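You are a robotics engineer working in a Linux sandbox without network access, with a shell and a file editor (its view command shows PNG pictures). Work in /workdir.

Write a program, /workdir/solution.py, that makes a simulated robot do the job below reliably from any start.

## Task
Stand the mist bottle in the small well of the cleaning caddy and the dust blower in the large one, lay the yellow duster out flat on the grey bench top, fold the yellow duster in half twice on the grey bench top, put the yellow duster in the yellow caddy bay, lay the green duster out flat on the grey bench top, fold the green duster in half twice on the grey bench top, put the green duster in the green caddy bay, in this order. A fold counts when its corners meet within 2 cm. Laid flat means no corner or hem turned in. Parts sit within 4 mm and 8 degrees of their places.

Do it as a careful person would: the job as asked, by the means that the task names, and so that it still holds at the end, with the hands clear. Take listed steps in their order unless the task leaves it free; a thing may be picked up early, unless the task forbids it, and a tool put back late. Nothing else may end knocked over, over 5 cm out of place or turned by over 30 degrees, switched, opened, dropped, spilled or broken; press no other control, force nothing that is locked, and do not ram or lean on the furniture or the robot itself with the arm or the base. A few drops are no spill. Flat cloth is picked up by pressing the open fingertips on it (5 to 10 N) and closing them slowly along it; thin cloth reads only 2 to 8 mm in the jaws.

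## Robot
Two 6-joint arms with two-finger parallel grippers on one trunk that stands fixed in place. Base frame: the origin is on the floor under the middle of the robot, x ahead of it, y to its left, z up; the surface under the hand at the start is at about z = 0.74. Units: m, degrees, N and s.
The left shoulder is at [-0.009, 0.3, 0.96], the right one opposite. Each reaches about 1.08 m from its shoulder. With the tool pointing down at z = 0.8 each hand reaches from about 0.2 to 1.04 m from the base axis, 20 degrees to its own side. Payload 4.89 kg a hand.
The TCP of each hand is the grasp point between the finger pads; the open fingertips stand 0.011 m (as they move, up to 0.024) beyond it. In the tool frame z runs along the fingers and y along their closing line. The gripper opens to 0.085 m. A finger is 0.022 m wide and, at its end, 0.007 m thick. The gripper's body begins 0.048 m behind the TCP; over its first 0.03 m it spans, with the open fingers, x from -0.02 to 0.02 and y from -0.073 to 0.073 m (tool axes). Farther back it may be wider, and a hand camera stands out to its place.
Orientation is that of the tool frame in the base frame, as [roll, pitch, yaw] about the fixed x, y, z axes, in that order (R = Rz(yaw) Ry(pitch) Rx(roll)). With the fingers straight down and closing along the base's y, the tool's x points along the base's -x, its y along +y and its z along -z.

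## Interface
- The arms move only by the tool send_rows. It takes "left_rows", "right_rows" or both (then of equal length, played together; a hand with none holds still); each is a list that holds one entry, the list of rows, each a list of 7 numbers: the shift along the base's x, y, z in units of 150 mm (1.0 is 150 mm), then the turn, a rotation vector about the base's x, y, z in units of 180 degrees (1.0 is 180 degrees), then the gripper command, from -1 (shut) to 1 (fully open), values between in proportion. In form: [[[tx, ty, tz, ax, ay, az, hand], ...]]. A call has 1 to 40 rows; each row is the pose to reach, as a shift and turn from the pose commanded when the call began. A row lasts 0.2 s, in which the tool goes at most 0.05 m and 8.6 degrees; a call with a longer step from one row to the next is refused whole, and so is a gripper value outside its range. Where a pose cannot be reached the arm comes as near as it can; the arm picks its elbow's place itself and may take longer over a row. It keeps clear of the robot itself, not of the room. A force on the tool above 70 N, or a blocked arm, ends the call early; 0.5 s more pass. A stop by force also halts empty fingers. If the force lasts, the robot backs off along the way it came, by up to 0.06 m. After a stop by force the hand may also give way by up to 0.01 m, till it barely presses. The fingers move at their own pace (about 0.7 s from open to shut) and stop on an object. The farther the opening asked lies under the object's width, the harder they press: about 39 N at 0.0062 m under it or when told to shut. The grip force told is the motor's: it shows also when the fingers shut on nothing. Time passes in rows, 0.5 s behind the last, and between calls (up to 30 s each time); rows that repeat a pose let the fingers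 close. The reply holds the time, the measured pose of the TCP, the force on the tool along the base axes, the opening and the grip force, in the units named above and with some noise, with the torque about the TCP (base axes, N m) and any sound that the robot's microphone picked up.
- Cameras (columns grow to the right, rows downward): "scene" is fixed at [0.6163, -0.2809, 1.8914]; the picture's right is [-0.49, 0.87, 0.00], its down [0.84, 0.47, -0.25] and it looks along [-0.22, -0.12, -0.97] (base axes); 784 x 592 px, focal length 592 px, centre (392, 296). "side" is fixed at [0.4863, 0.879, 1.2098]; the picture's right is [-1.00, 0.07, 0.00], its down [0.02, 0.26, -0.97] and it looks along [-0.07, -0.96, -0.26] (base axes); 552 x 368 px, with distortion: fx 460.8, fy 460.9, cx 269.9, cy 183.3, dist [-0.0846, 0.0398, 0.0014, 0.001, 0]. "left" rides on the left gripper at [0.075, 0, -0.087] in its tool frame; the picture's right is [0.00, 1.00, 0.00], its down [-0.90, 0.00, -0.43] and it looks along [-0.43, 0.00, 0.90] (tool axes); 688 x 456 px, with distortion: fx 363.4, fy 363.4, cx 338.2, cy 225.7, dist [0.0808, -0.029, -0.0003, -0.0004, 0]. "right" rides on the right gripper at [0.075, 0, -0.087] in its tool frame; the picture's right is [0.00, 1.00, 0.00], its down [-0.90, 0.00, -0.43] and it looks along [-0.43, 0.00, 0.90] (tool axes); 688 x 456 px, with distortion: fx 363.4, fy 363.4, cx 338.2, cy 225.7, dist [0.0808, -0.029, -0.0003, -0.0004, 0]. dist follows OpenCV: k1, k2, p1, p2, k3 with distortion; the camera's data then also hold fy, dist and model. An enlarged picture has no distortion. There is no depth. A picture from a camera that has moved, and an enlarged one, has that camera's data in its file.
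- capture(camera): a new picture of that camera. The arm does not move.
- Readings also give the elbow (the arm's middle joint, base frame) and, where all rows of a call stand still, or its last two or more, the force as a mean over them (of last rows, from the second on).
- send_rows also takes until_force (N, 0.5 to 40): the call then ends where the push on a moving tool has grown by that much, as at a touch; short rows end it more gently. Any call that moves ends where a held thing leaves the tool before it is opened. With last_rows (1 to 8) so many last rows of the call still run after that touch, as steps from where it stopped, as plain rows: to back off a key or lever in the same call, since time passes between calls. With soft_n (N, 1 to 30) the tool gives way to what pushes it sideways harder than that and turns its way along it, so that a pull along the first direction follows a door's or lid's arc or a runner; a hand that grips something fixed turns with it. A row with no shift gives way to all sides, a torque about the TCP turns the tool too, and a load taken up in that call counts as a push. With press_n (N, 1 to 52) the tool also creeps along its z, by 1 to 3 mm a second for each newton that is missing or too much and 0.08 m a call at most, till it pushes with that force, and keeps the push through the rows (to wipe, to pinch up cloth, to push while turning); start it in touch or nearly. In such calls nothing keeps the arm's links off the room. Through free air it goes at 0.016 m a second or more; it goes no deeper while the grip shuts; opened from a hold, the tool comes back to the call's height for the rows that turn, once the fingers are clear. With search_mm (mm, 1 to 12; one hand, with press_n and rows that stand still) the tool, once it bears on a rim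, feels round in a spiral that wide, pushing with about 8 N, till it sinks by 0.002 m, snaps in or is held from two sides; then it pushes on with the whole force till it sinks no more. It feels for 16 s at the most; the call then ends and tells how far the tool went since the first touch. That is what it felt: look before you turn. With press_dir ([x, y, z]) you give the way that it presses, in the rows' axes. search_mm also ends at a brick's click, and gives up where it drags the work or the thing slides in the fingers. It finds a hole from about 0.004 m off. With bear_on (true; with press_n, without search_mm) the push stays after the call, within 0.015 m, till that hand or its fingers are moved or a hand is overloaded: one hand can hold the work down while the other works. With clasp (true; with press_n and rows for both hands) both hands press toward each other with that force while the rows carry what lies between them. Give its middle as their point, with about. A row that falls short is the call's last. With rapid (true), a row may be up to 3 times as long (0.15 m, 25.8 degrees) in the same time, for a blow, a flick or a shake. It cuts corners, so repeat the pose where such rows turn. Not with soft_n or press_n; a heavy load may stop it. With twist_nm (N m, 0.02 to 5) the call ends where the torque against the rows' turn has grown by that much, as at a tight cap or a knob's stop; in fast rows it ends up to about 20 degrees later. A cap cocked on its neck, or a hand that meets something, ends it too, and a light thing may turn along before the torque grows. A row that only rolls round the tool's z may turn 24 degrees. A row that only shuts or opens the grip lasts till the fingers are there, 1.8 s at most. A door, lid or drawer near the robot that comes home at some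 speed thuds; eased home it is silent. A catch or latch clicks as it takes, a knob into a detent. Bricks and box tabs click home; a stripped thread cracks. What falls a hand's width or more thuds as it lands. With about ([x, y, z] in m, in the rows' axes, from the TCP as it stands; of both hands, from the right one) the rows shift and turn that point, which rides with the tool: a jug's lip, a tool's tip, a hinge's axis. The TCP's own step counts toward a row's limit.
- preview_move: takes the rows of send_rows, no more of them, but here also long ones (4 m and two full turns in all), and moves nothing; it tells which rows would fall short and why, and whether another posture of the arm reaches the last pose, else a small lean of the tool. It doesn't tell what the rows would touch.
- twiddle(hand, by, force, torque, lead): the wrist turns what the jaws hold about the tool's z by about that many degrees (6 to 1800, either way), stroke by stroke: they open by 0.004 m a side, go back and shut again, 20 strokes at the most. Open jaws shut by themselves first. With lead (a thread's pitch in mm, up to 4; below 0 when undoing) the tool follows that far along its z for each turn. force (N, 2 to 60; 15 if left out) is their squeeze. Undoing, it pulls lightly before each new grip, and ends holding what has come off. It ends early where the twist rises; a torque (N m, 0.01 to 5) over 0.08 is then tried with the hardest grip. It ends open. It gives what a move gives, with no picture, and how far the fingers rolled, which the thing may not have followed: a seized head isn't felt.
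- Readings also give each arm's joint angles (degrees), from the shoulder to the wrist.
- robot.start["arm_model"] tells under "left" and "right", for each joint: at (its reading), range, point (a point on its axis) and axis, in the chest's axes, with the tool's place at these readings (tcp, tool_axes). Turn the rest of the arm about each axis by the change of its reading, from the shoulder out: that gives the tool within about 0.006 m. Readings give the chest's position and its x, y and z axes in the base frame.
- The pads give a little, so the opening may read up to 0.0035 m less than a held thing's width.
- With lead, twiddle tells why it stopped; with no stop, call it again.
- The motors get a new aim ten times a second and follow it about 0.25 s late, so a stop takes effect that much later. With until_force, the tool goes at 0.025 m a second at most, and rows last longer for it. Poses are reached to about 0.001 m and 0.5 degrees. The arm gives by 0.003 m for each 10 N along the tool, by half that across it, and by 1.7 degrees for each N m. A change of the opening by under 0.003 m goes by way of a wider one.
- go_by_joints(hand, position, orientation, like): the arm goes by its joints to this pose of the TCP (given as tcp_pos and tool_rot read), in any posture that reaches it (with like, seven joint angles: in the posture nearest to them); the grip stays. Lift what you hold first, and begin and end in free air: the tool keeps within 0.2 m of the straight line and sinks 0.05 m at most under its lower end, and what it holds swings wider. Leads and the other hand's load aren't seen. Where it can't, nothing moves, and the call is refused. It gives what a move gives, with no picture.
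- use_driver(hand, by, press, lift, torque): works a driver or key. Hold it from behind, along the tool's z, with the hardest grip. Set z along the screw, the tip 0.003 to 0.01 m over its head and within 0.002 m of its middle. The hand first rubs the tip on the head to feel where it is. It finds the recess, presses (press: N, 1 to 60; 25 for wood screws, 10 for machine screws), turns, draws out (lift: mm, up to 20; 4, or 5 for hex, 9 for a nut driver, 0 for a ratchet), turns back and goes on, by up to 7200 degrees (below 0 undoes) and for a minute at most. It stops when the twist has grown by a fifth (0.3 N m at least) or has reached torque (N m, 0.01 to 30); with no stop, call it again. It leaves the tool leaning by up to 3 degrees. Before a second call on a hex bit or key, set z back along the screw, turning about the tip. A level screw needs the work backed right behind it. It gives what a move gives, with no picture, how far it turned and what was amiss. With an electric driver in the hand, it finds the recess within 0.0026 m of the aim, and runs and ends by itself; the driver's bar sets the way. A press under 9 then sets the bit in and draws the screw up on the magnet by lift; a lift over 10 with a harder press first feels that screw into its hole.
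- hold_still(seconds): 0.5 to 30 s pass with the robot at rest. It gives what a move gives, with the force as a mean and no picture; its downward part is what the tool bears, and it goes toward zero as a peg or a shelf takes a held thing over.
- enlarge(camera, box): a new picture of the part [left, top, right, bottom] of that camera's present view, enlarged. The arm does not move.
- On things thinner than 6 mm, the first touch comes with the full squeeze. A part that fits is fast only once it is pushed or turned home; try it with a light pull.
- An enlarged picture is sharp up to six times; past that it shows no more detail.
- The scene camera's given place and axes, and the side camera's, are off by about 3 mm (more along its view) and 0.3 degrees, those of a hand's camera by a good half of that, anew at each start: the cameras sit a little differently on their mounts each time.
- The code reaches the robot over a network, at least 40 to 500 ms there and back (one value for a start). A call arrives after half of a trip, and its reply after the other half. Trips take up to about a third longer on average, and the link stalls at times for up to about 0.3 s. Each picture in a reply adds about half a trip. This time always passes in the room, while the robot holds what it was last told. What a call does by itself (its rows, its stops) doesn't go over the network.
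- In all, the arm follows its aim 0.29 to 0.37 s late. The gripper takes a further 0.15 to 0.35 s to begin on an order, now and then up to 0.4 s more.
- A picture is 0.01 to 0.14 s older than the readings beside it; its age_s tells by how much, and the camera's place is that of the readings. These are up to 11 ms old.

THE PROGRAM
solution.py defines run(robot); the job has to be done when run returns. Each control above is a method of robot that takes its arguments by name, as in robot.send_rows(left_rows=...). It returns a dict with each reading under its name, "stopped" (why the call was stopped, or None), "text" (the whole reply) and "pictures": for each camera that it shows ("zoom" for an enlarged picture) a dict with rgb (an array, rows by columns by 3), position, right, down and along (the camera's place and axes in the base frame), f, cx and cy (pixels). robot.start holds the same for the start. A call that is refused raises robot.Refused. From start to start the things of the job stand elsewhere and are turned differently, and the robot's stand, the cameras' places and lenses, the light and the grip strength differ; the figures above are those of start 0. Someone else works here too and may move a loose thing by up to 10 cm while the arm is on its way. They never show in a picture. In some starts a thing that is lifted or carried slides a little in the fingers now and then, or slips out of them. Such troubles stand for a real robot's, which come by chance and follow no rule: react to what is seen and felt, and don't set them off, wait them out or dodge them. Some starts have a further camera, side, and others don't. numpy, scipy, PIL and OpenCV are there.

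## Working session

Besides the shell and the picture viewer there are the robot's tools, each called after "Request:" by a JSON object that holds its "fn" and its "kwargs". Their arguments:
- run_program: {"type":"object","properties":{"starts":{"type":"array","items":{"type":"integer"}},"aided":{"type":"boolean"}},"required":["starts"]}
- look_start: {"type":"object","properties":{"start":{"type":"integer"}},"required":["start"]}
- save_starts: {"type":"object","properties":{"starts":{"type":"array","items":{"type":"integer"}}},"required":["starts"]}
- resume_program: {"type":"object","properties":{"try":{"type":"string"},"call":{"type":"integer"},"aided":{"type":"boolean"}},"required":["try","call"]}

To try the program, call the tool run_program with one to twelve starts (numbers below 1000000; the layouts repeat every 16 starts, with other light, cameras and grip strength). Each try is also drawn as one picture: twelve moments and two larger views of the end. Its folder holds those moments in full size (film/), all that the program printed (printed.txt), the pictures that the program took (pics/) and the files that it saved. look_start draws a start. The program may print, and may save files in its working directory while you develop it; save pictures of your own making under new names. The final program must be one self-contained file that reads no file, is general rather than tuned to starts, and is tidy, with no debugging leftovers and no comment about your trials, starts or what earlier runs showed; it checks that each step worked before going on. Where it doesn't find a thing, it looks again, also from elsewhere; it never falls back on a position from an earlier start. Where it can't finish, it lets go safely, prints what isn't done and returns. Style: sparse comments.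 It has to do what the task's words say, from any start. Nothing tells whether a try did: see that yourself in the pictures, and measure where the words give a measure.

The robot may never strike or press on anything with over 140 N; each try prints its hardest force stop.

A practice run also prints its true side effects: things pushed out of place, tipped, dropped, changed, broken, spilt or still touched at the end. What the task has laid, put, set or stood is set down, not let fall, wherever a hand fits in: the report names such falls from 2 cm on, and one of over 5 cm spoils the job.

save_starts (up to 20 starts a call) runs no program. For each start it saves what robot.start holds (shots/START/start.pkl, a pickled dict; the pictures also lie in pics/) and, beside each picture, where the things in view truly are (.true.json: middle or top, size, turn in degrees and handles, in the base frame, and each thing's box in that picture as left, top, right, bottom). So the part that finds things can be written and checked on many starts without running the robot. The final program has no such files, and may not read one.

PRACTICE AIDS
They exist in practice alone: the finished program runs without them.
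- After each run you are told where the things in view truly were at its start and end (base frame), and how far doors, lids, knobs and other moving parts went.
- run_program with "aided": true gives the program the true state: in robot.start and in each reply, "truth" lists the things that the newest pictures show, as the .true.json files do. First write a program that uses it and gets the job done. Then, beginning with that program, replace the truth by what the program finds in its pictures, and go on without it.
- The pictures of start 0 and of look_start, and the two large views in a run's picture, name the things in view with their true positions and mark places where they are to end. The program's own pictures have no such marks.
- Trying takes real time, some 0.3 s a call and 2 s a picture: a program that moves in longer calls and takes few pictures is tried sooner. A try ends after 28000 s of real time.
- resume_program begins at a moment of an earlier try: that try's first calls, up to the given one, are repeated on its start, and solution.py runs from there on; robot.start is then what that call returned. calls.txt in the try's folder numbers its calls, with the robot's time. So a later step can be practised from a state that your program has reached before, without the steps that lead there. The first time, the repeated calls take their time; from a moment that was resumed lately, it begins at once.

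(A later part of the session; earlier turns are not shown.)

```bash
cd /workdir; cat dev/cloth.py
```

```text
from hands import *  #D
SIZE = 0.29
KEEN = 53
SPINE = way(170)
LIGHT = (0.038, 3)
PINCHES = ((0.058, 0.022, 8), (0.05, 0.022, 11), (0.062, 0.026, 12), (0.054, 0.019, 8), (0.058, 0.022, 10))
DOWNWARD = [0, 0, -1]
TIME_ALLOWED = 1250

Spot = namedtuple('Spot', 'middle inner cost shift slant', defaults=(0.0, 1, 0.0))
Stack = namedtuple('Stack', 'length width rough spine')
Stance = namedtuple('Stance', 'cost middle inner shift yaw lean R balls')


def quadrilateral(xy):
    """The four outermost points, anticlockwise from the far left."""
    hull = cv2.convexHull(xy[:, :2].astype(np.float32))[:, 0].astype(float)
    pick = [int(np.argmax(hull @ way(45 + 90 * k)[:2])) for k in range(4)]
    for k in list(range(4)) * 3:
        d = hull[pick[(k + 1) % 4]] - hull[pick[k - 1]]
        pick[k] = int(np.argmax(hull @ vec(d[1], -d[0])))
    return np.c_[hull[pick], np.zeros(4)]


def squared(xy):
    """Where the lines along the four sides of an outline meet, anticlockwise from the far left."""
    quad, lines = quadrilateral(xy), []
    for a, b in zip(quad, np.roll(quad, -1, 0)):
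        u = unit(b - a)
        s, off = (xy - a) @ u / max(norm(b - a), 1e-6), (xy - a) @ cross(UP, u)
        side = xy[(np.abs(s - 0.5) < 0.38) & (np.abs(off) < 0.035), :2].astype(np.float32)
        if len(side) < 10:
            return quad
        dx, dy, x, y = cv2.fitLine(side, cv2.DIST_L1, 0, 1e-5, 1e-3).ravel()
        lines.append(cross(vec(x, y, 1), vec(x + dx, y + dy, 1)))
    meet = np.array([cross(lines[k - 1], lines[k]) for k in range(4)])
    meet = meet * XY / np.where(np.abs(meet[:, 2:]) > 1e-6, meet[:, 2:], 1e-6)
    return np.where(np.linalg.norm(meet - quad, axis=1, keepdims=True) < 0.05, meet, quad)


class Duster(Outline):
    def __init__(self, relief):
        super().__init__(relief)
        self.share = cv2.contourArea(self.xy[:, :2].astype(np.float32)) / SIZE ** 2
        self.middle = (self.xy.min(0) + self.xy.max(0)) / 2
        inner = cv2.erode(relief.mask.astype(np.uint8), disc(5)) > 0
        self.top = cv2.medianBlur(np.clip(relief.height * inner * 2000, 0, 255).astype(np.uint8), 25).max() / 2000
        self.corners = {int(i): self.corner(i) for i in self.peaks(35)}
        self.quad = squared(self.xy)
        self.sides = np.linalg.norm(np.roll(self.quad, -1, 0) - self.quad, axis=1)
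        self.tips = np.array([self.xy[np.argmin(np.linalg.norm(self.xy - p, axis=1))] for p in self.quad])
        self.blunt = np.linalg.norm(self.tips - self.quad, axis=1)
        self.keen = np.array([self.keenness[np.linalg.norm(self.xy - p, axis=1) < 0.025].max() for p in self.tips])
        self.turned = self.blunt * (self.keen < KEEN)
        quad = self.quad[:, :2].astype(np.float32)
        self.wavy = max(abs(cv2.pointPolygonTest(quad, tuple(map(float, p[:2])), True)) for p in self.xy)
        spokes = [turn(UP, -90 * k) @ (p - self.quad.mean(0)) for k, p in enumerate(self.quad)]
        self.square = self.quad.mean(0) + [turn(UP, 90 * k) @ unit(sum(spokes)) * SIZE / 2 ** 0.5 for k in range(4)]

    def slack(self, i, j):
        """How much nearer two corners lie than those of a flat duster."""
        return norm(self.square[i] - self.square[j]) - norm(self.tips[i] - self.tips[j])

    def flat(self, leeway):
        return (self.share > 0.955 - 0.025 * leeway and self.sides.min() > SIZE - 0.011 - 0.01 * leeway and self.top < 0.018
                and self.wavy < 0.009 + 0.01 * leeway ** 2 and self.blunt.max() < 0.012 + 0.016 * leeway ** 2
                and self.turned.max() < 0.011 + 0.012 * leeway ** 4)

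    def axes(self, k):
        """The directions along side k and inward from it."""
        along = unit(self.quad[(k + 1) % 4] - self.quad[k % 4])
        return np.array([along, cross(UP, along)])

    def measured(self, spine):
        """How far each point of the rim lies along, and in from, the side that faces this way."""
        k = self.facing(spine)
        return self.axes(k) @ (self.xy - self.quad[k]).T

    def strip_gap(self):
        """How far apart the corners lie after one fold: what one layer is too long, the other is too short."""
        s, d = self.measured(SPINE)
        ends = [d[s < s.min() + 0.04].max(), d[s > s.max() - 0.04].max()]
        if min(ends) < 0.125 or np.ptp(s) < SIZE - 0.025 or self.share < 0.43 or self.top > 0.03:
            return 1.0
        return float(np.hypot(max(0, 2 * max(ends) + 0.004 - SIZE), max(0, np.ptp(s[d > 0.11]) - SIZE)))

    def stack(self):
        """The length and width of the twice folded duster, how rumpled its top is, and the height of its spine."""
        k, (s, d) = self.facing(way(180)), self.measured(way(180))
        s = s[d > 0.7 * d.max()]

        def heights(margin, *band):
            spots = itertools.product(np.linspace(s.min() + margin, s.max() - margin, 30), np.linspace(*band, 20))
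            return self.relief.at(self.quad[k] + np.array(list(spots)) @ self.axes(k))

        rough = np.ptp(np.percentile(heights(0.018, 0.065, d.max() - 0.015), (5, 98)))
        return Stack(d.max(), np.ptp(s), rough, np.percentile(heights(0.012, 0.008, 0.04), 80))

    def stack_gap(self):
        """How far apart the corners lie after two folds; the rumples of a layer count against it."""
        length, width, rough, _ = self.stack()
        if length < 0.12 or self.share < 0.205 or self.top > 0.05:
            return 1.0
        self.terms = np.array([2 * length + 0.003 - SIZE, 1.5 * (width + 0.003 - SIZE / 2), 5 * (rough - 0.011), _])  #D
        return norm(np.maximum(0, (2 * length + 0.003 - SIZE, 1.5 * (width + 0.003 - SIZE / 2), 5 * (rough - 0.011))))

    def hems(self, i):
        runs = [self.xy[self.part(i + 3 * s, 14, s)] for s in (1, -1)]
        return runs, [unit(p[-4:].mean(0) - p[:4].mean(0)) for p in runs]

    def corner(self, i):
        """How much a point of the rim looks like a corner of the cloth: square, thin, with straight hems."""
        runs, ways = self.hems(i)
        angle = np.degrees(np.arccos(np.clip(ways[0] @ ways[1], -1, 1)))
        wobble = max(np.abs((p - p.mean(0)) @ cross(UP, w)).max() for p, w in zip(runs, ways))
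        thin = sorted(np.percentile(self.thick[self.part(i, 22, s)], 20) for s in (1, -1))
        return float(ramp(abs(angle - 86), 48, 12) * (0.7 + 0.3 * ramp(wobble, 0.005, 0.002))
                     * (0.2 + 0.45 * ramp(thin[0], 0.012, 0.006) + 0.35 * ramp(thin[1], 0.016, 0.006)))

    def apart(self, i, j):
        return min((i - j) % self.n, (j - i) % self.n) * self.STEP

    def holds(self):
        """Points of the rim worth taking hold of: its corners, and where a hem runs out of sight."""
        found = dict(self.corners)
        thin = ndimage.minimum_filter1d(self.thick < 0.007, 21, mode='wrap')
        for i in np.flatnonzero(thin & ~(np.roll(thin, 1) & np.roll(thin, -1))):
            if all(self.apart(i, j) > 0.05 for j in found):
                found[int(i)] = 0.0
        return found

    def pairs(self, widest):
        """(promise, i, j) for holding up the rim from point i to point j; best are two neighbouring corners."""
        holds, found = self.holds(), []
        for i, j in itertools.permutations(holds, 2):
            part, d = self.part(i, (j - i) % self.n), norm(self.xy[i] - self.xy[j])
            if not 0.09 < d < widest or len(part) > self.n / 2:
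                continue
            between = max([q for k, q in holds.items() if k in part[15:-15]], default=0)
            hem = np.mean(ramp(self.thick[part], 0.011, 0.006)) * ramp(d / len(part) / self.STEP, 0.75, 0.93)
            wide = (min(d, SIZE) - 4 * max(0, d - SIZE - 0.008)) / SIZE
            beyond = max(0, cv2.contourArea(self.xy[part, :2].astype(np.float32), True)) / SIZE ** 2
            sure = 0.7 * holds[i] * holds[j] + 0.2 * (holds[i] + holds[j]) - 0.4 * between - 1.5 * beyond
            found.append((sure + wide * (0.7 + 0.6 * hem), i, j))
        return sorted(found, reverse=True)

    def spots(self, i, opening):
        """Ways to pinch the rim at point i."""
        _, ways = self.hems(i)
        d = unit(cross(UP, ways[0] - ways[1]))
        sharp = float(ramp(ways[0] @ ways[1], -0.9, -0.3))
        found = []
        for angle, deeper in itertools.product((0, -40, 40), (0, 0.018, 0.036) if self.share < 0.7 else (0,)):
            u = turn(UP, angle) @ d
            middle = self.xy[i] + d * (0.016 - 0.007 * (1 - sharp) + deeper) + u * opening / 2
            under = np.array([[middle + u * s + cross(UP, u) * t for s in np.linspace(-0.55, 0.65, 30) * opening]
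                              for t in (-0.006, 0.006)])
            off = 1 - self.relief.covers(under).mean()
            hem = ramp(self.relief.seen(self.relief.lines, self.relief.behind(under)).max(1).min(), 0.025, 0.05)
            found.append(Spot(middle, u, abs(angle) / 100 + 2 * off + 20 * max(0, self.relief.at(under).max() - 0.007)
                              + 20 * deeper + 1.2 * hem * (1 - self.corners.get(i, 0))))
        return sorted(found, key=lambda spot: spot.cost)[:4]

    def run(self, a, b):
        """Points from a to b and the length of cloth up to each."""
        line = np.linspace(a, b, 100)
        line[:, 2] = ndimage.gaussian_filter1d(self.relief.at(line), 1.5)
        return line * XY, np.r_[0, np.cumsum(np.linalg.norm(np.diff(line, axis=0), axis=1))]

    def facing(self, d):
        """The side whose outside looks most nearly along d."""
        return int(np.argmin([self.axes(k)[1] @ d for k in range(4)]))

    def halfway(self, k, inset):
        """The middle of side k by length of cloth, this far inside the rim."""
        a, b = self.quad[k % 4], self.quad[(k + 1) % 4]
        along, inward = self.axes(k)
        line, s = self.run(a + along * 0.004 + inward * 0.02, b - along * 0.004 + inward * 0.02)
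        p = np.array([np.interp(s[-1] / 2, s, x) for x in line.T]) - inward * 0.02
        rim = self.xy[np.abs((self.xy - p) @ along) < 0.012]
        rim = rim[np.linalg.norm(rim - p, axis=1) < 0.05]
        return p + inward * (inset + (np.median((rim - p) @ inward) if len(rim) else 0))


class Pinching(Lookout):
    """The pinches that work cloth."""

    def stances(self, hand, spots, opening, z):
        """The ways for a hand to stand on any of these spots with both fingertips, cheapest first."""
        found = []
        for p, d, cost, shift, slant in spots:
            for yaw, lean in itertools.product((heading(d) - 90, heading(d) + 90), range(-40, 41, 4 if len(spots) == 1 else 8)):
                R = down(yaw, lean)
                t, end = touching(p, R, opening, z), touching(p + d * shift * opening / 2, R, 0, z)
                (span, roll), (last, _) = stretch(hand, t + UP * 0.03, R), stretch(hand, end, R)
                if max(span, last) > 0.808 or abs(roll) > (168 if len(spots) == 1 else 155):
                    continue
                balls = np.vstack([body(hand, t, R, opening), gripper(end, R)])
                if self.room.gap(balls) > 0.002:
                    awkward = norm(R[:, 2] * XY - slant) + abs(wrap(yaw)) / (200 if len(spots) > 1 else 400)
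                    found.append(Stance(cost + awkward, p, d, shift, yaw, lean, R, balls))
        return sorted(found, key=lambda s: s.cost)

    def plans(self, spots, opening, z=FELT, either=True):
        """(cost, stance of each hand) for one or two lists of spots, the first the left hand's unless either; cheapest first."""
        found = []
        for hands in itertools.permutations(SIDE, len(spots)) if either else [SIDE]:
            for both in itertools.product(*[self.stances(h, s, opening, z) for h, s in zip(hands, spots)]):
                found.append((sum(s.cost for s in both), dict(zip(hands, both))))
        return (p for p in sorted(found, key=lambda p: p[0]) if len(spots) == 1 or gap(*[s.balls for s in p[1].values()]) > 0.012)

    def above(self, plan, opening, z=FELT):
        goals = {h: self.rest(h) for h in SIDE}
        for h, s in plan.items():
            t = touching(s.middle, s.R, opening, z)
            goals[h] = [(t + UP * 0.04, reaching(h, t + UP * 0.04, s.R, 0.812), jaw(opening)), (t + UP * 0.005, s.R)]
        return goals

    def press(self, hands, force):
        for _ in range(4):
            self.a.play({h: [self.a.pose(h)] * 3 for h in hands}, press_n=force, press_dir=DOWNWARD)
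            if min(self.a.force(h)[2] for h in hands) > (0.7 if force > 8 else 0.4) * force:
                break

    def pinch(self, plan, opening, z=FELT, force=6, careful=False):
        """Pinch up a pleat; with shift the inner finger stays where it is."""
        a, goals = self.a, self.above(plan, opening, z)
        self.travel(goals)
        if force > 8 or careful:
            log('aimed', *[(a.pos(h) - goals[h][-1][0]) * 1000 for h in plan])  #D
            a.move({h: goals[h][-1:] for h in plan})
            log('aimed', *[(a.pos(h) - goals[h][-1][0]) * 1000 for h in plan])  #D
        self.press(plan, force)
        log('stood', *[(a.pos(h) - goals[h][-1][0]) * 1000 for h in plan])  #D
        for h in plan: log('pressed', state(a, h))  #D
        closing = np.linspace(0, 1, 2 + int(opening / 0.006))[1:]
        # A row that only shuts the grip waits for the fingers; with a slight shift in each they close in one go.
        waver = (0 if careful else 0.0006) * (np.arange(len(closing), 0, -1) % 2 * 2 - 1)
        a.play({h: [(a.pos(h) + s.inner * (opening / 2 * f if s.shift else w), a.rot(h), jaw(opening * (1 - f)))
                    for f, w in zip(closing, waver)] for h, s in plan.items()}, press_n=force, press_dir=DOWNWARD)
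        for h in plan: log('closed', state(a, h))  #D
        for again in range(3):
            weak = [h for h in plan if a.now[h + '_finger_force'] < 22 or a.width(h) > 0.007 and not again]
            if weak:
                a.play({h: [(a.pos(h), a.rot(h), g) for g in (jaw(max(0.0032, a.width(h) + 0.0005)), SHUT)] for h in weak})
        for h in plan: log('pinched', state(a, h))  #D
        self.check(plan)

    def unpinch(self, inner, opening, more=0.0):
        """Press the pleat's foot on the bench and draw it out flat with the outer finger."""
        a = self.a
        self.press(inner, 4)
        for h in inner: log('landed', state(a, h))  #D
        a.play({h: [(a.pos(h) - d * (opening / 2 + more) * f - a.rot(h)[:, 2] * (tip(opening * f) - tip(0)), a.rot(h), jaw(opening * f))
                    for f in np.linspace(0, 1, 8)[1:]] for h, d in inner.items()}, press_n=4, press_dir=DOWNWARD)
        for h in inner: log('unpinched', state(a, h))  #D

    def holding(self, hand):
        return self.a.grip[hand] == SHUT and self.a.width(hand) > 0.00025

    def check(self, hands, stopped=None):
        if stopped or not all(map(self.holding, hands)):
            raise Mishap(stopped or 'the cloth is not in the fingers')

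    def carry(self, *steps, **options):
        self.check(steps[0], self.a.move({h: [s[h] for s in steps] for h in steps[0]}, **options))

    def tips(self, hand):
< truncated lines 269-526 >
...(0, x.max() - self.wall + 0.03)
        return self.stroke(v, ends, slides)

    def smooth(self, v):
        for first in sorted(itertools.combinations(range(4), 2), key=lambda pair: -v.slack(*pair))[:3]:
            if self.draw_out(v, first):
                rest = tuple(k for k in range(4) if k not in first)
                if v.slack(*rest) > 0.012:
                    self.draw_out(v, rest)
                return True
        return False

    def flatten(self, colour, folded, tries=60):
        """Work the duster till it lies flat; give the look that shows it so."""
        rounds, idle, mishaps, best, width, smoothed = 0, 0, 0, 0.0, 0.0, []
        patience = 6 if folded else 12
        for _ in range(tries):
            if self.a.now['time_s'] > TIME_ALLOWED:
                break
            try:
                if self.astray:
                    self.fetch(colour, *(LIGHT if folded and not mishaps else (0.045, 7)))
                    folded = False
                v = self.look(colour)
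                if v.flat(np.clip(rounds / patience - 0.1, 0, 1)) and not folded:
                    return v
                if v.share > 0.8 and v.sides.min() > SIZE - 0.075 and not folded:
                    rounds, smoothed = rounds + 1, smoothed + [v.share]
                    tucked = v.turned.max() > (0.011 if len(smoothed) > 1 else 0.02 if v.share > 0.93 else 1)
                    if not tucked and len(smoothed) <= 5 and np.sum(np.diff(smoothed) < 0.01) < 2 and self.smooth(v):
                        continue
                diagonal = width > 0.25 and v.share < 0.6
                idle = 0 if v.share > best + 0.05 else idle + (not diagonal or idle == 0)
                smoothed, best = [], max(best, v.share)
                stuck = idle > (1 if v.share < 0.6 else 3) and v.share < 0.8 or folded and v.share < 0.3
                widest = 0.8 * np.ptp(v.xy[:, 1]) if diagonal else 0.315 if v.share > 0.38 else 1.0
                light = (v.share < 0.3 or v.share < 0.52 and (folded or idle > 0)) and not mishaps
                if light: log('LIGHT')  #D
                if folded and v.share < 0.56:
                    loose = -SPINE if v.share > 0.38 else way(-45)
                    v.corners = {i: 1.0 for i in v.corners if (v.xy[i] - v.middle) @ loose > 0.04}
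                width, mishaps, folded = self.shake_out(v, 0 if stuck else widest, 0.4 * min(idle, 2), *(LIGHT if light else (0.05, 6))), 0, False
                if not width:
                    best, idle = 0.0, 0
            except Mishap as e:  #D
                log('MISHAP', e, state(self.a, 'left'), state(self.a, 'right'))  #D
            #F except Mishap:
                self.let_go()
                mishaps += 1
                self.astray |= mishaps % 3 == 0
        return None

    def let_go(self):
        """Set down on the strip whatever cloth the hands still hold."""
        a = self.a
        raised = [h for h in SIDE if self.holding(h) and self.tips(h)[2] > TOP + 0.06]
        if len(raised) == 1:
            a.move(self.route({OTHER[raised[0]]: self.rest(OTHER[raised[0]])})[1])
            try:
                return self.trail(raised[0], 0.04, SIDE[raised[0]])
            except Mishap:
                pass
        a.move({h: [self.held(h, at(self.tips(h), min(self.tips(h)[2], TOP + 0.03)), a.rot(h)) if self.holding(h) else (),
                    (None, None, max(a.grip[h], jaw(0.03)))] for h in SIDE})

    def laying(self, plan, spin, spine, ahead, length, tilt, drag, z=TOP):
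        """The steps that lift a pinched fold, turn it by spin, and lay it down with its spine leading."""
        middle = sum(s.middle for s in plan.values()) / len(plan)
        hung = at(spine - ahead * (length + 0.02 + drag), z + length + 0.03)
        lifted, steps = at(middle - vec(0.015, 0, 0), hung[2]), []
        for p, f, least in ((lifted, 0, 0), (lifted, 0.6, 0), (hung, 1, 0),
                            (at(spine - ahead * (length + 0.01 + 0.4 * drag), z + length - 0.005 - drag / 8), 1, 0.5 * tilt),
                            (at(spine - ahead * 0.025, z + 0.03), 1, tilt), (at(spine, z + 0.012), 1, tilt)):
            spun, ridge = turn(UP, spin * f), turn(UP, spin * (f - 1) + 90) @ ahead
            for angle in np.arange(least, least + 40, 2):
                poses = {h: (p + spun @ (s.middle - middle), turn(ridge, angle) @ spun @ s.R) for h, s in plan.items()}
                if all(stretch(h, q - R[:, 2] * tip(0), R)[0] < 0.806 for h, (q, R) in poses.items()):
                    break
            steps.append({h: self.held(h, *pose) for h, pose in poses.items()})
        return steps

    def lay(self, plan, course):
        """Lift what is pinched, draw its ridge taut, lay it down and slip the fingers off it."""
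        a = self.a
        self.carry(course(plan)[0], speed=0.1)
        if len(plan) == 2:
            apart = unit((self.tips('left') - self.tips('right')) * XY)
            before = norm(self.tips('left') - self.tips('right'))  #D
            a.move({h: [(a.pos(h) + apart * SIDE[h] * 0.012,)] for h in plan}, speed=0.008, until_force=1.5)
            log('tauten', norm(self.tips('left') - self.tips('right')) - before, (a.force('right') - a.force('left')) @ apart / 2)  #D
        steps = course({h: s._replace(middle=self.tips(h) * XY) for h, s in plan.items()})
        for h in plan: log('hung', state(a, h))  #D
        self.carry(*steps[1:3], speed=0.12, hold=2)
        self.carry(*steps[3:], speed=0.1)
        for h in plan: log('laid', state(a, h))  #D
        a.move({h: [(a.pos(h) + UP * 0.012 * abs(a.rot(h)[2, 1]), None, jaw(0.028))] for h in plan}, speed=0.1)
        a.move({h: [(a.pos(h) - a.rot(h)[:, 2] * 0.04 + UP * 0.01,)] for h in plan}, speed=0.1)

    def folding(self, spots, across, spine, ahead, tilt, drag, opening):
        """How to pinch both ends of a line over the cloth and lay it down as the spine, what lay across now underneath."""
        spin, options = wrap(heading(ahead) - heading(across)), []
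        for (cost, plan), less in itertools.product(itertools.islice(self.plans([[s] for s in spots], opening, either=False), 16), (0, 8, 16, 24)):
            options.append((cost + less / 30, plan, functools.partial(
                self.laying, spin=spin, spine=spine, ahead=ahead, length=SIZE / 2 - opening / 2, tilt=tilt - less, drag=drag)))
        for _, plan, course in sorted(options, key=lambda option: option[0]):
            steps = course(plan)
            if (all(abs(stretch(h, *step[h][:2])[1]) < 170 for step in steps for h in plan)
                    and self.clearance({h: [s[h] for s in steps] for h in plan}, steps[0]) > 0
                    and self.route(self.above(plan, opening))[0] > 0):
                log('tilt', course.keywords['tilt'], _, {h: (s.yaw, s.lean) for h, s in plan.items()}, [round(degrees(s[h][1] @ plan[h].R.T)) for h in plan for s in steps[2::3]])  #D
                return plan, course
        raise Mishap('the fold is out of reach')

    def station(self):
        """How far to the right the folds are made, so that the right hand can lean in over the far hem."""
        R = down(heading(SPINE), 18)
        for y in np.linspace(self.mid, -0.17, 18):
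            end = np.array([(self.near + x, y - 0.19, TOP, 0) for x in np.arange(0.04, 0.24, 0.02)])
            hem = touching(vec(self.near + 0.19, y - 0.025, 0), R, 0.04) + UP * 0.03
            if stretch('right', hem, R)[0] < 0.795 or self.room.gap(end) < 0.01:
                break
        return y

    def first_fold(self, v, opening=0.04):
        """Fold the duster into a slightly slanting strip, whose middle both arms can reach; its lower hem juts out a little."""
        k, y = v.facing(way(0)), self.station()
        ends = [v.halfway(k + j, 0.014) for j in (1, 3)]
        across = unit(cross(UP, ends[0] - ends[1]))
        plan, course = self.folding([Spot(p - across * 0.002, across, 0, 0) for p in ends], across,
                                    vec(self.near + 0.05, y, 0), SPINE, 30, 0.07, opening)
        self.mark(v, 'fold', plan); log('FOLD', 1, y)  #D
        self.pinch(plan, opening, force=9)
        self.focus = y
        self.lay(plan, course)

    def unevenness(self, colour, inward):
        """How far a pinched strip's lower hem juts out at its two ends, or how unequal those are, whichever is worse."""
        here, picture, lengths, juts = at(self.tips('right'), TOP + 0.003), self.a.see('right').balanced(), [], []
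        self.k = getattr(self, 'k', 0) + 1; pickle.dump((picture.data, self.n, None, inward, 0, self.tips('right'), self.a.width('left'), self.a.width('right')), open(f'U{self.k:02d}.pkl', 'wb')); save(f'U{self.k:02d}.png', picture.rgb)  #D
        for u in (cross(inward, UP), cross(UP, inward)):
            rgb = picture.warp(np.c_[u * 0.0005, inward * 0.0005, here + u * 0.07 - inward * 0.04 - picture.pos], (160, 180))
            cloth = cv2.morphologyEx(coloured(rgb, colour).astype(np.uint8), cv2.MORPH_OPEN, disc(2))
            inside = cv2.erode(cloth, disc(5)) > 0
            grey = cv2.GaussianBlur(shade(rgb), (0, 0), sigmaX=0.8, sigmaY=2.5)
            drop = (np.roll(grey, 2, 1) - np.roll(grey, -2, 1)) * inside
            drop[:, :2] = drop[:, -2:] = 0
            rows = np.flatnonzero(inside.sum(1) > 50)[-50:]
            if not len(rows):
                return 1.0
            ends = cloth[rows].sum(1)
            lengths.append(np.median(ends) * 0.0005)
            juts.append(np.median((ends - drop[rows].argmax(1)) * (drop[rows].max(1) > 0.062)) * 0.0005)
        log('UNEVEN', self.k, np.array(lengths) * 1000 + 70, np.array(juts) * 1000)  #D
        return max(sum(juts), 1.1 * abs(lengths[0] - lengths[1]))

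    def second_fold(self, colour, v):
        """Fold the strip across; a pinch that is off its middle or leaves the lower hem behind is undone and taken anew."""
        a = self.a
        for n, (opening, inset, force) in enumerate(PINCHES):
            v = self.look(colour) if n else v
            k = v.facing(SPINE)
            inward = v.axes(k)[1]
            across = cross(inward, UP)
            ends = v.halfway(k, 0.016), v.halfway(k + 2, inset)
            ridge = sum(ends) @ across / 2 - 0.002
            spots = [Spot(p + across * (ridge - p @ across), across, 0, 0, inward * slant) for p, slant in zip(ends, (0.27, -0.4))]
            plan, course = self.folding(spots, across, vec(self.near + 0.06, self.focus, 0), way(180), 30, 0.05, opening)
            self.mark(v, 'fold', plan); log('FOLD', 2, opening, inset, plan['left'].lean, plan['right'].lean, 'skew', (ends[0] - ends[1]) @ across)  #D
            self.pinch(plan, opening, force=force, careful=True)
            log('CATCH', self.a.width('left'), self.a.width('right'))  #D
            low = {h: [a.pose(h)] for h in SIDE}
            self.carry({h: (a.pos(h) + UP * 0.015,) for h in SIDE}, speed=0.05, hold=3)
            if n == len(PINCHES) - 1 or self.unevenness(colour, inward) < 0.014 + 0.003 * n and 0.0022 < a.width('right') < 0.0075:
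                return self.lay(plan, course)
            a.move(low, speed=0.05)
            self.unpinch({h: vec(0, 0, 0) for h in SIDE}, opening + 0.004)

    def stow(self, colour, v, opening=0.065):
        """Take the folded duster by its spine and lay it in its bay."""
        self.watch_caddy()
        k, z = v.facing(way(180)), FELT + 0.006
        inner, ahead = v.axes(k)[1], -self.caddy.R[:, 0]
        course = functools.partial(self.laying, spin=wrap(heading(-ahead) - heading(inner)), spine=self.bay(colour) + ahead * 0.038,
                                   ahead=ahead, length=SIZE / 2 - 0.02 - opening / 4, tilt=0, drag=0, z=TOP + 0.01)
        for _, plan in self.plans([[Spot(v.halfway(k, inset), inner, 20 * inset) for inset in (0.02, 0.028)]], opening, z):
            (hand, _), = plan.items()
            steps = course(plan)
            if (self.clearance({hand: [step[hand] for step in steps]}, {OTHER[hand]: self.rest(OTHER[hand])[0], **steps[0]}) > 0
                    and self.route(self.above(plan, opening, z))[0] > 0):
                self.mark(v, 'stow', plan); log('STOW', {h: (s.yaw, s.lean) for h, s in plan.items()})  #D
                self.pinch(plan, opening, z, force=9)
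                self.lay({hand: plan[hand]._replace(middle=self.tips(hand) * XY)}, course)
                self.astray = True
                return
        raise Mishap('no hold within reach')

    def stowed(self, colour, limit):
        """Whether the duster lies folded within its bay."""
        self.watch_caddy()
        middle = self.bay(colour)
        v = self.survey(colour, middle[:2] - 0.13, middle[:2] + 0.13)
        beyond = np.abs((v.relief.grid.points(FLOOR) - middle) @ self.caddy.R).max(2) > BAY[0] / 2
        spilt = (v.relief.patches & beyond).sum() * v.relief.grid.res ** 2
        log('INBAY', v.stack_gap(), spilt, (v.middle - middle)[:2], getattr(v, 'terms', 0) * 1000)  #D
        return v.stack_gap() < limit and spilt < 0.0004

    def fold_and_stow(self, colour, v, limit):
        """Take a flat duster through the steps, each only if the look before it shows the last one done."""
        for step, ready in ((self.first_fold, lambda v: v.flat(1)), (functools.partial(self.second_fold, colour), lambda v: v.strip_gap() < limit),
                            (functools.partial(self.stow, colour), lambda v: max(v.stack_gap(), v.stack().spine) < limit)):
            for tries_left in (2, 1, 0):
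                seen, v = v or self.look(colour), None
                if not ready(seen):
                    log('REDO', seen.strip_gap(), seen.stack_gap())  #D
                    return False
                try:
                    step(seen)
                    break
                except Mishap as e:  #D
                    log('MISHAP', e, state(self.a, 'left'), state(self.a, 'right'))  #D
                #F except Mishap:
                    self.let_go()
                    if not tries_left:
                        return False
        return self.stowed(colour, limit + 0.009)

    def launder(self, colour, tries=10):
        """Tell whether the duster could be laid flat, folded twice and put in its bay."""
        self.astray = True
        for n in range(tries):
            v = self.flatten(colour, n > 0)
            try:
                if v and self.fold_and_stow(colour, v, 0.024 + 0.0015 * n):
                    return True
            except Mishap as e:  #D
                log('MISHAP', e, state(self.a, 'left'), state(self.a, 'right'))  #D
            #F except Mishap:
                self.let_go()
        return False

    def recheck(self, colour):
        """Tell whether the duster still lies folded in its bay, or could be brought back there."""
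        for _ in range(2):
            try:
                if self.stowed(colour, 0.05):
                    return True
            except Mishap:
                pass
        return self.launder(colour)
```

```bash
cd /workdir; sed -n 268,530p dev/cloth.py; cat dev/job.py; sed -n 1,14p dev/lib.py; cat dev/extra.py; cat /tmp/g5.py
```

```text
    def tips(self, hand):
        return self.a.pos(hand) + self.a.rot(hand)[:, 2] * tip(0)

    @staticmethod
    def held(hand, q, R):
        """A pose like R that puts the shut fingertips at q."""
        for _ in range(2):
            R = reaching(hand, q - R[:, 2] * tip(0), R, 0.808)
        return q - R[:, 2] * tip(0), R, SHUT

    def level(self, hand, q, yaw, lean):
        """A pose with both shut fingertips level on q, leaning as nearly as asked as the arm can."""
        for other in sorted(range(-36, 37, 4), key=lambda x: abs(x - lean)):
            R = down(yaw, other)
            if stretch(hand, touching(q, R, 0, q[2]), R)[0] < 0.803:
                return touching(q, R, 0, q[2]), R, SHUT
        return self.held(hand, q, down(yaw))


class Laundry(Pinching):
    """The work on the dusters, done on the clear strip of bench between the caddy and the wall."""
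    astray, focus, released = True, 0.0, np.zeros((1, 3))
    n = 0  #D

    def survey(self, colour, low, high, tallest=0.07):
        """The relief of a duster within a rectangle of the bench, told apart from the bay's walls."""
        a, y = self.a, (low[1] + high[1]) / 2
        hand = 'right' if y < 0.03 else 'left'
        for x in max(0.3, low[0] + 0.12) - np.arange(0, 0.15, 0.01):
            spots = [vec(x, y + s * 0.055 * SIDE[hand], 1.135) for s in (-1, 1)]
            R = reaching(hand, spots[0], down())
            if x < 0.27 or a.expect(hand, (spots[1], R)).project(vec(low[0], y, TOP))[1] > -5:
                break
        grid = Grid(low, high, 0.0008)
        corners = [vec(x, y + s * (high[1] - y), TOP) for x in (low[0], high[0]) for s in (-0.9, 0.9)]
        self.travel({hand: [(spots[1], R, 1.0)], OTHER[hand]: self.rest(OTHER[hand])}, hold=2)
        first = a.zoom(hand, corners)
        a.move({hand: [(spots[0], R)]}, hold=2)
        second = a.zoom(hand, corners)
        relief = Relief(first, second, grid, colour, tallest, self.walls(colour, first.pos, grid))
        self.n += 1; self.name = f'L{self.n:02d}'; self.last = relief  #D
        pickle.dump((first.data, second.data, (low, high), colour, tuple(self.caddy), self.walls(colour, first.pos, grid)), open(self.name + '.pkl', 'wb')); save(self.name + '.png', draw(relief))  #D
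        if relief.mask.sum() * grid.res ** 2 < 0.003:
            self.astray = True
            raise Mishap('the duster is out of sight')
        try:
            v = Duster(relief)
        except (ValueError, IndexError, cv2.error):
            raise Mishap('the outline is unclear')
        log('look', self.name, hand, 'area', v.share, 'sides', v.sides, 'top', v.top, 'wavy', v.wavy, 'blunt', v.blunt, 'keen', v.keen.round(), (v.stack_gap() and 0) or (v.terms * 1000).round() if v.share < 0.35 and v.stack_gap() < 1 else '', 'gaps', v.strip_gap(), v.stack_gap())  #D
        return v

    def walls(self, colour, eye, grid):
        """Where the walls of a bay show in a raster of the bench."""
        mask = np.zeros(grid.shape, np.uint8)
        for wall in frame(self.bay(colour), BAY, heading(self.caddy.R[:, 0]), RIM, 0.004):
            points = cuboid(wall, FLOOR)
            cells = grid.cell(points + (points - eye) * points[:, 2:] / (eye[2] - TOP - points[:, 2:]))
            cv2.fillConvexPoly(mask, cv2.convexHull(cells.round().astype(np.int32)), 1)
        return cv2.dilate(mask, disc(2)) > 0

    def watch_caddy(self):
        """Find the caddy anew from right above it."""
        self.travel({'right': [(at(self.caddy.p + vec(-0.04, -0.03, 0), 1.135), down(), 1.0)], 'left': self.rest('left')}, hold=2)
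        self.check_caddy([self.a.see('right').balanced()])

    def look(self, colour):
        return self.survey(colour, (self.near - 0.03, self.focus - 0.29), (self.wall + 0.02, self.focus + 0.29))

    def mark(self, v, text, plan=None):  #D
        marks = [('l', v.xy[k], v.xy[k] - v.inward[k] * 0.004, (0, 255, 0)) for k in range(0, v.n, 3) if v.thick[k] < 0.007]  #D
        marks += [('t', v.xy[i], f'{q:.1f}') for i, q in v.corners.items() if q > 0.1]  #D
        marks += [('l', s.middle - s.inner * 0.02, s.middle + s.inner * 0.02, (255, 0, 255) if h == 'left' else (0, 255, 255)) for h, s in (plan or {}).items()]  #D
        save(self.name + '.png', draw(v.relief, marks + [('T', v.relief.grid.high - vec(0.035, 0.02), text)]))  #D

    def fetch(self, colour, opening, force):
        """Find a duster, take it by an outlying part, away from the other one, and trail it on the strip."""
        self.take_stock()
        place = self.heaps[colour]
        if place is None:
            raise Mishap('the duster is out of sight')
        v = self.survey(colour, place[:2] - 0.17, place[:2] + 0.17, 0.09)
        grid = v.relief.grid
        other = coloured(v.relief.rgb, 'green' if colour == 'yellow' else 'yellow').astype(np.uint8)
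        apart = (ndimage.distance_transform_edt(cv2.morphologyEx(other, cv2.MORPH_OPEN, disc(4)) == 0) * grid.res
                 if other.sum() > 500 else np.ones(grid.shape))
        spots = []
        for i, depth in itertools.product(range(0, v.n, 8), (0.03, 0.05)):
            u = v.inward[i]
            p = v.xy[i] + u * depth
            off = 1 - v.relief.covers(p + np.outer(np.linspace(-0.6, 0.6, 9), u * opening)).mean()
            crowded = max(0, 0.08 - v.relief.seen(apart, v.relief.behind(p[None]))[0])
            spots.append(Spot(p, u, 3 * off + 25 * crowded - 8 * norm(p - v.middle) + 0.2 * self.chance.random(), 0))
        spots.sort(key=lambda spot: spot.cost)
        for _, plan in itertools.chain.from_iterable(self.plans([spots[i:i + 30]], opening, TOP + 0.012) for i in range(0, len(spots), 30)):
            (hand, stance), = plan.items()
            z = TOP + max(0.012, v.relief.at(stance.middle[None])[0] - 0.02)
            if self.route(self.above(plan, opening, z))[0] > 0:
                self.mark(v, 'fetch', plan)  #D
                self.pinch(plan, opening, z, force)
                self.carry({hand: self.held(hand, at(stance.middle, TOP + 0.47), stance.R)}, speed=0.15, hold=2)
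                log('lifted', state(self.a, hand))  #D
                self.astray = False
                return self.trail(hand, opening, -SIDE[hand], 0.47)
        raise Mishap('no hold within reach')

    def trail(self, hand, opening, s, height=0.32):
        """Hang what one hand holds and draw it out along the strip, toward the left or (s < 0) the right."""
        a = self.a
        R, here = a.rot(hand), self.tips(hand)
        x = self.near + 0.16
        top = vec(x, self.mid - 0.27 * s, TOP + max(0.37, height - 0.04))
        half = SIDE[hand] * (stretch(hand, a.pos(hand), R)[1] - stretch(hand, a.pos(hand), down())[1]) / 2
        apex = here + (top - here) * vec(1, 1, 0) * min(0.4, 0.1 / norm((top - here)[:2]))
        log('trail', hand, s)  #D
        self.focus, self.released = self.mid, np.zeros((1, 3))
        self.carry(*[{hand: self.held(hand, q, S)} for q, S in (
            (at(here, max(here[2], TOP + 0.07)), R), (at(apex, TOP + height), down(half)), (top, down()),
            (vec(x, self.mid + 0.07 * s, TOP + 0.05), down()), (vec(x, self.mid + 0.18 * s, FELT + 0.004), down()))])
        if abs(a.rot(hand)[2, 1]) < 0.04:
            self.unpinch({hand: vec(0, -s, 0)}, opening)
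        else:
            a.move({hand: [(None, None, jaw(opening))]})

    def abreast(self, plan, centre, d, spin, rest=0):
        """Poses that hold the pinches d apart across the bench, once turned by spin less rest."""
        return {h: self.held(h, centre + way(90 - rest) * SIDE[h] * d / 2, turn(UP, spin - rest) @ s.R) for h, s in plan.items()}

    def lifting(self, plan, opening):
        """The turn, the distance between the pinches and the steps that hang the cloth between both hands."""
        left, right = (at(plan[h].middle + plan[h].inner * opening / 2, FELT) for h in SIDE)
        spin, d, centre = wrap(90 - heading(left - right)), norm(left - right), (left + right) / 2
        top = vec(self.near + 0.1, self.mid, TOP + 0.33)
        steps = [self.abreast(plan, centre + UP * 0.04, d, spin, spin)]
        steps += [self.abreast(plan, centre + (top - centre) * vec(f, f, min(1, 1.5 * f)), d, spin, spin * (1 - f))
                  for f in (0.25, 0.5, 0.75, 1)]
        return spin, top, steps

    def choose(self, v, opening, widest, stale):
        """The best two-handed hold that the arms can take and lift, and whether it is laid away from the robot."""
        best, again = None, np.linalg.norm(v.xy[:, None] - self.released, axis=2).min(1) < 0.085
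        options = [(promise - stale * (again[i] and again[j]) + 0.12 * self.chance.random(), i, j) for promise, i, j in v.pairs(widest)]
        for promise, i, j in sorted(options, reverse=True)[:6]:
            if best and promise < best[0]:
                break
            out, tried = cross(unit(v.xy[j] - v.xy[i]), UP), 0
            for cost, plan in self.plans([v.spots(i, opening), v.spots(j, opening)], opening):
                spin = wrap(90 - heading(plan['left'].middle - plan['right'].middle))
                if abs(spin) > 115 or not all(-150 < 20 + SIDE[h] * (wrap(s.yaw) + spin) < 160 for h, s in plan.items()):
                    continue
                away = (turn(UP, spin) @ out)[0] > 0
                worth = promise - 0.15 * cost - abs(spin) / 1500
                tried += 1
                if tried > 12:
                    break
                if best and worth < best[0]:
                    continue
                steps = self.lifting(plan, opening)[2]
                if (self.clearance({h: [s[h] for s in steps] for h in SIDE}, steps[0]) > 0
                        and self.route(self.above(plan, opening))[0] > 0):
                    best = worth, plan, away
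            log('option', promise, v.xy[i][:2], v.xy[j][:2], tried, best and best[0])  #D
        return best and best[1:]

    def spare(self, poses):
        """The room that is left round the arms at these poses, with the fingers a little open."""
        return self.room.gap(np.vstack([body(h, p, R, 0.025) for h, (p, R, _) in poses.items()]))

    def landing(self, plan, d, spin, end, ahead):
        """The place nearest to the end of the swing where both hands can come down clear of the room."""
        def worth(shift):
            poses = self.abreast(plan, vec(end - ahead * shift[0], self.mid - shift[1], TOP + 0.012), d, spin)
            return 20 * min(0, self.spare(poses) - 0.004) - 2 * shift[0] - shift[1]

        short, aside = max(itertools.product((0, 0.01, 0.02, 0.035, 0.05), (0, 0.02, 0.04, 0.06, 0.09)), key=worth)
        if short or aside: log('landing', short, aside, worth((0, 0)) / 20, worth((short, aside)) / 20)  #D
        return end - ahead * short, self.mid - aside

    def spread(self, plan, away, opening):
        """Hang what both hands hold, draw it taut, swing it out and lay it down with the held side leading."""
        a = self.a
        spin, top, steps = self.lifting(plan, opening)
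        self.focus = self.mid
        self.carry(*steps, speed=0.2)
        if (a.force('right') - a.force('left'))[1] < 4:
            a.move({h: [pose] for h, pose in self.abreast(plan, top, 0.38, spin).items()}, speed=0.025, until_force=2.5)
        d, pull = norm(self.tips('left') - self.tips('right')), (a.force('right') - a.force('left'))[1] / 2
        log('taut', d, 'pull', pull, 'spin', spin, 'away', away, a.width('left'), a.width('right'))  #D
        self.check(SIDE)
        d -= 0.003 + max(pull, 0) * 0.001
        inner = {h: turn(UP, spin) @ s.inner for h, s in plan.items()}
        foot = 0.022 + opening * max(abs(u[0]) for u in inner.values())
        ahead, end = (1, self.wall - 0.025 - foot) if away else (-1, self.near + 0.012 + foot)
        end, self.focus = self.landing(plan, d, spin, end, ahead)
        start, back = (self.near + 0.23, self.near - 0.01) if away else (self.near + 0.05, self.wall - 0.06)
        while back > self.near and self.spare(self.abreast(plan, vec(back, self.focus, TOP + 0.28), d, spin)) < 0.01:
            back -= 0.005
        steps = [self.abreast(plan, vec(x, self.focus, TOP + z), d, spin)
                 for x, z in ((start, 0.31), (back, 0.285), (end - 0.03 * ahead, 0.04), (end + 0.008 * ahead, 0.03), (end, 0.012))]
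        level = {h: self.level(h, vec(end, self.focus + SIDE[h] * (d / 2 - 0.006), FELT + 0.003), s.yaw + spin, s.lean) for h, s in plan.items()}
        opened = {h: (p - inner[h] * (opening / 2 + 0.006), R, jaw(opening)) for h, (p, R, _) in level.items()}
        neat = (max(abs(R[2, 1]) for _, R, _ in level.values()) < 0.04
                and self.clearance({h: [level[h], opened[h]] for h in SIDE}, steps[-2]) > 0)
        self.carry(steps[0], speed=0.15)
        self.carry(*steps[1:4], speed=0.55, rapid=True)
        self.carry(level if neat else steps[4], speed=0.08)
        self.released = np.array([self.tips(h) * XY for h in SIDE])
        log('laid', neat, state(a, 'left'), state(a, 'right'))  #D
        if neat:
            self.unpinch(inner, opening, 0.006)
        else:
            a.move({h: [(None, None, jaw(0.025))] for h in SIDE})
        return d

    def shake_out(self, v, widest, stale, opening, force):
        """Spread the cloth from two holds no wider apart than given, or else trail it from one; tell the width."""
        choice = self.choose(v, opening, widest, stale)
        if choice:
            self.mark(v, 'spread', choice[0])  #D
            self.pinch(choice[0], opening, force=force)
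            return self.spread(*choice, opening)
        holds = v.holds()
        for i in sorted(holds, key=lambda i: -holds[i] - 3 * norm(v.xy[i] - v.middle) - 0.3 * self.chance.random()):
            for _, plan in itertools.islice(self.plans([v.spots(i, opening)], opening), 6):
                (hand, stance), = plan.items()
                if self.route(self.above(plan, opening))[0] > 0:
                    self.mark(v, 'trail', plan)  #D
                    self.pinch(plan, opening, force=force)
                    self.trail(hand, opening, -np.sign(stance.R[:, 1] @ stance.inner))
                    return 0.0
        raise Mishap('no hold within reach')

    def stroke(self, v, places, slides):
        """Press shut fingertips on two places and slide them; tell whether the arms could."""
        a = self.a
        spots = [[Spot(p, way(heading(u) + x), 0.1 * (x != 0)) for x in (0, 45, -45, 90)] for p, u in zip(places, slides)]
        for _, plan in itertools.islice(self.plans(spots, 0.0), 20):
            above = self.above(plan, 0.0)
            slide = {h: slides[int(norm(s.middle - places[0]) > 1e-6)] for h, s in plan.items()}
            start = {h: (*above[h][-1][:2], SHUT) for h in SIDE}
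            if self.clearance({h: [(start[h][0] + slide[h] - UP * 0.005,)] for h in plan}, start) > 0 and self.route(above)[0] > 0:
                self.mark(v, 'stroke', plan)  #D
                self.travel(above)
                self.press(plan, 4)
                a.move({h: [(a.pos(h) + slide[h],)] for h in plan}, speed=0.025, press_n=4, press_dir=DOWNWARD)
                log('drawn', slides, *[state(a, h) for h in plan])  #D
                a.move({h: [(a.pos(h) + UP * 0.025,)] for h in plan})
                return True
        log('cannot draw')  #D
        return False

    def draw_out(self, v, pair):
        """Slide two corners to where those of a flat duster would lie."""
        ends = np.array([v.tips[k] + unit(v.square.mean(0) - v.square[k]) * (0.016 if v.keen[k] > KEEN else 0.035) for k in pair])
        apart = unit(ends[1] - ends[0])
        slides = v.square[pair,] - v.tips[pair,]
        slides += np.outer((-0.5, 0.5), apart) * (v.slack(*pair) + 0.006) - np.outer(slides @ apart, apart)
        x = (v.tips[pair,] + slides)[:, 0]
        slides[:, 0] += max(0, self.near + 0.02 - x.min()) - max(0, x.max() - self.wall + 0.03)
        return self.stroke(v, ends, slides)

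    def smooth(self, v):
        for first in sorted(itertools.combinations(range(4), 2), key=lambda pair: -v.slack(*pair))[:3]:
from seat import *  #D
from cloth import *  #D


class Job(Seating, Laundry):
    def steps(self):
        """What is to be done, in order; each step tells whether it worked."""
        for part in PARTS:
            yield f'standing the {part.name} in its well', functools.partial(self.seat, part)
        for colour in BAYS:
            yield f'laying out, folding and stowing the {colour} duster', functools.partial(self.launder, colour)
        for colour in list(BAYS)[:-1]:
            yield f'the last check of the {colour} duster', functools.partial(self.recheck, colour)
        for part in PARTS:
            yield f'the last check of the {part.name}', functools.partial(self.seat, part)

    def withdraw(self):
        self.let_go()
        self.a.move(self.route({h: self.rest(h) for h in SIDE})[1])


@guarded  #D
def run(robot):
    job = Job(Arms(robot))
    steps = list(job.steps())
    try:
        while steps:
            log('STEP', 'check' if 'last' in steps[0][0] else steps[0][0].split()[-2 if 'duster' in steps[0][0] else 3])  #D
            if not steps[0][1]():
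                break
            steps.pop(0)
    finally:
        job.withdraw()
        log('END', len(steps))  #D
        for name, _ in steps:
            print('Not done:', name)
import functools
import itertools
from collections import namedtuple

import numpy as np
import cv2
from scipy import ndimage
from scipy.optimize import minimize
from scipy.spatial.transform import Rotation as Rot

TOP = 0.74
FELT = TOP + 0.0025
SIDE = {'left': 1.0, 'right': -1.0}
OTHER = {'left': 'right', 'right': 'left'}
def closeup(w,name,c,pitches,yaws=(90,70,110,50,30),half=0.08):
    for pitch,yaw in itertools.product(pitches,yaws):
        R=down(yaw,pitch-25.5); goal={'right':[(c-R@GAZE*0.25-R@EYE,R,1.0)],'left':w.rest('left')}
        if easy('right',*goal['right'][0][:2]) and w.route(goal)[0]>0:
            try:
                w.travel(goal,hold=2); p=w.a.zoom('right',[c+vec(x,y,0)*half for x in(-1,1) for y in(-1,1)]); save(name+'.png',p.rgb)
            except Mishap as e: log('closeup',e)
            return
    log('noview')
_withdraw=Job.withdraw
def withdraw(s):
    _withdraw(s)
    if s.caddy:
        for colour in BAYS: closeup(s,'G'+colour[0],s.bay(colour)+vec(0.02,-0.04,0),(46,38,54),yaws=(90,70,110,50,130,30),half=0.085)
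        _withdraw(s)
Job.withdraw=withdraw
import glob,re,sys
import numpy as np
for run in sys.argv[1].split(','):
  for d in sorted(glob.glob(f'/workdir/runs/{run}_start*')):
    s=d.split('start')[1]; cur=None; f1=None
    for l in open(d+'/log.txt'):
        w=l.split()
        if len(w)<2: continue
        if w[1]=='FOLD' and w[2]=='1': f1=[]
        if f1 is not None and w[1]=='pinched': 
            f1.append(f"{float(re.findall(r'w=([\d.]+)',l)[0])*1000:.1f}/{re.findall(r'ff=([\d.]+)',l)[0]}")
            if len(f1)==2: print(s,'   fold1',*f1); f1=None
        if w[1]=='FOLD' and w[2]=='2': cur=[w[0].split('|')[0][1:],*w[3:7],f'sk{float(w[-1])*1000:.0f}']; op=float(w[3])
        if cur is None: continue
        if w[1] in('closed','pinched') and w[2]=='right': cur.append(w[1][0]+f"{float(re.findall(r'w=([\d.]+)',l)[0])*1000:.1f}/{float(re.findall(r'ff=([\d.]+)',l)[0]):.0f}")
        if w[1]=='CATCH': cur.append(f'L{float(w[2])*1000:.1f}')
        if w[1]=='UNEVEN':
            n=[float(x) for x in re.findall(r'-?[\d.]+',w[3]+w[4])]; e=145-op*500; cur.append(f'slip {n[0]-e:.0f},{n[1]-e:.0f} jut {n[2]:.0f},{n[3]:.0f}')
        if w[1]=='look':
            print(s,*cur,f'=> g{float(w[-1])*1000:.0f}' if float(w[5])<0.35 else ''); cur=None
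```

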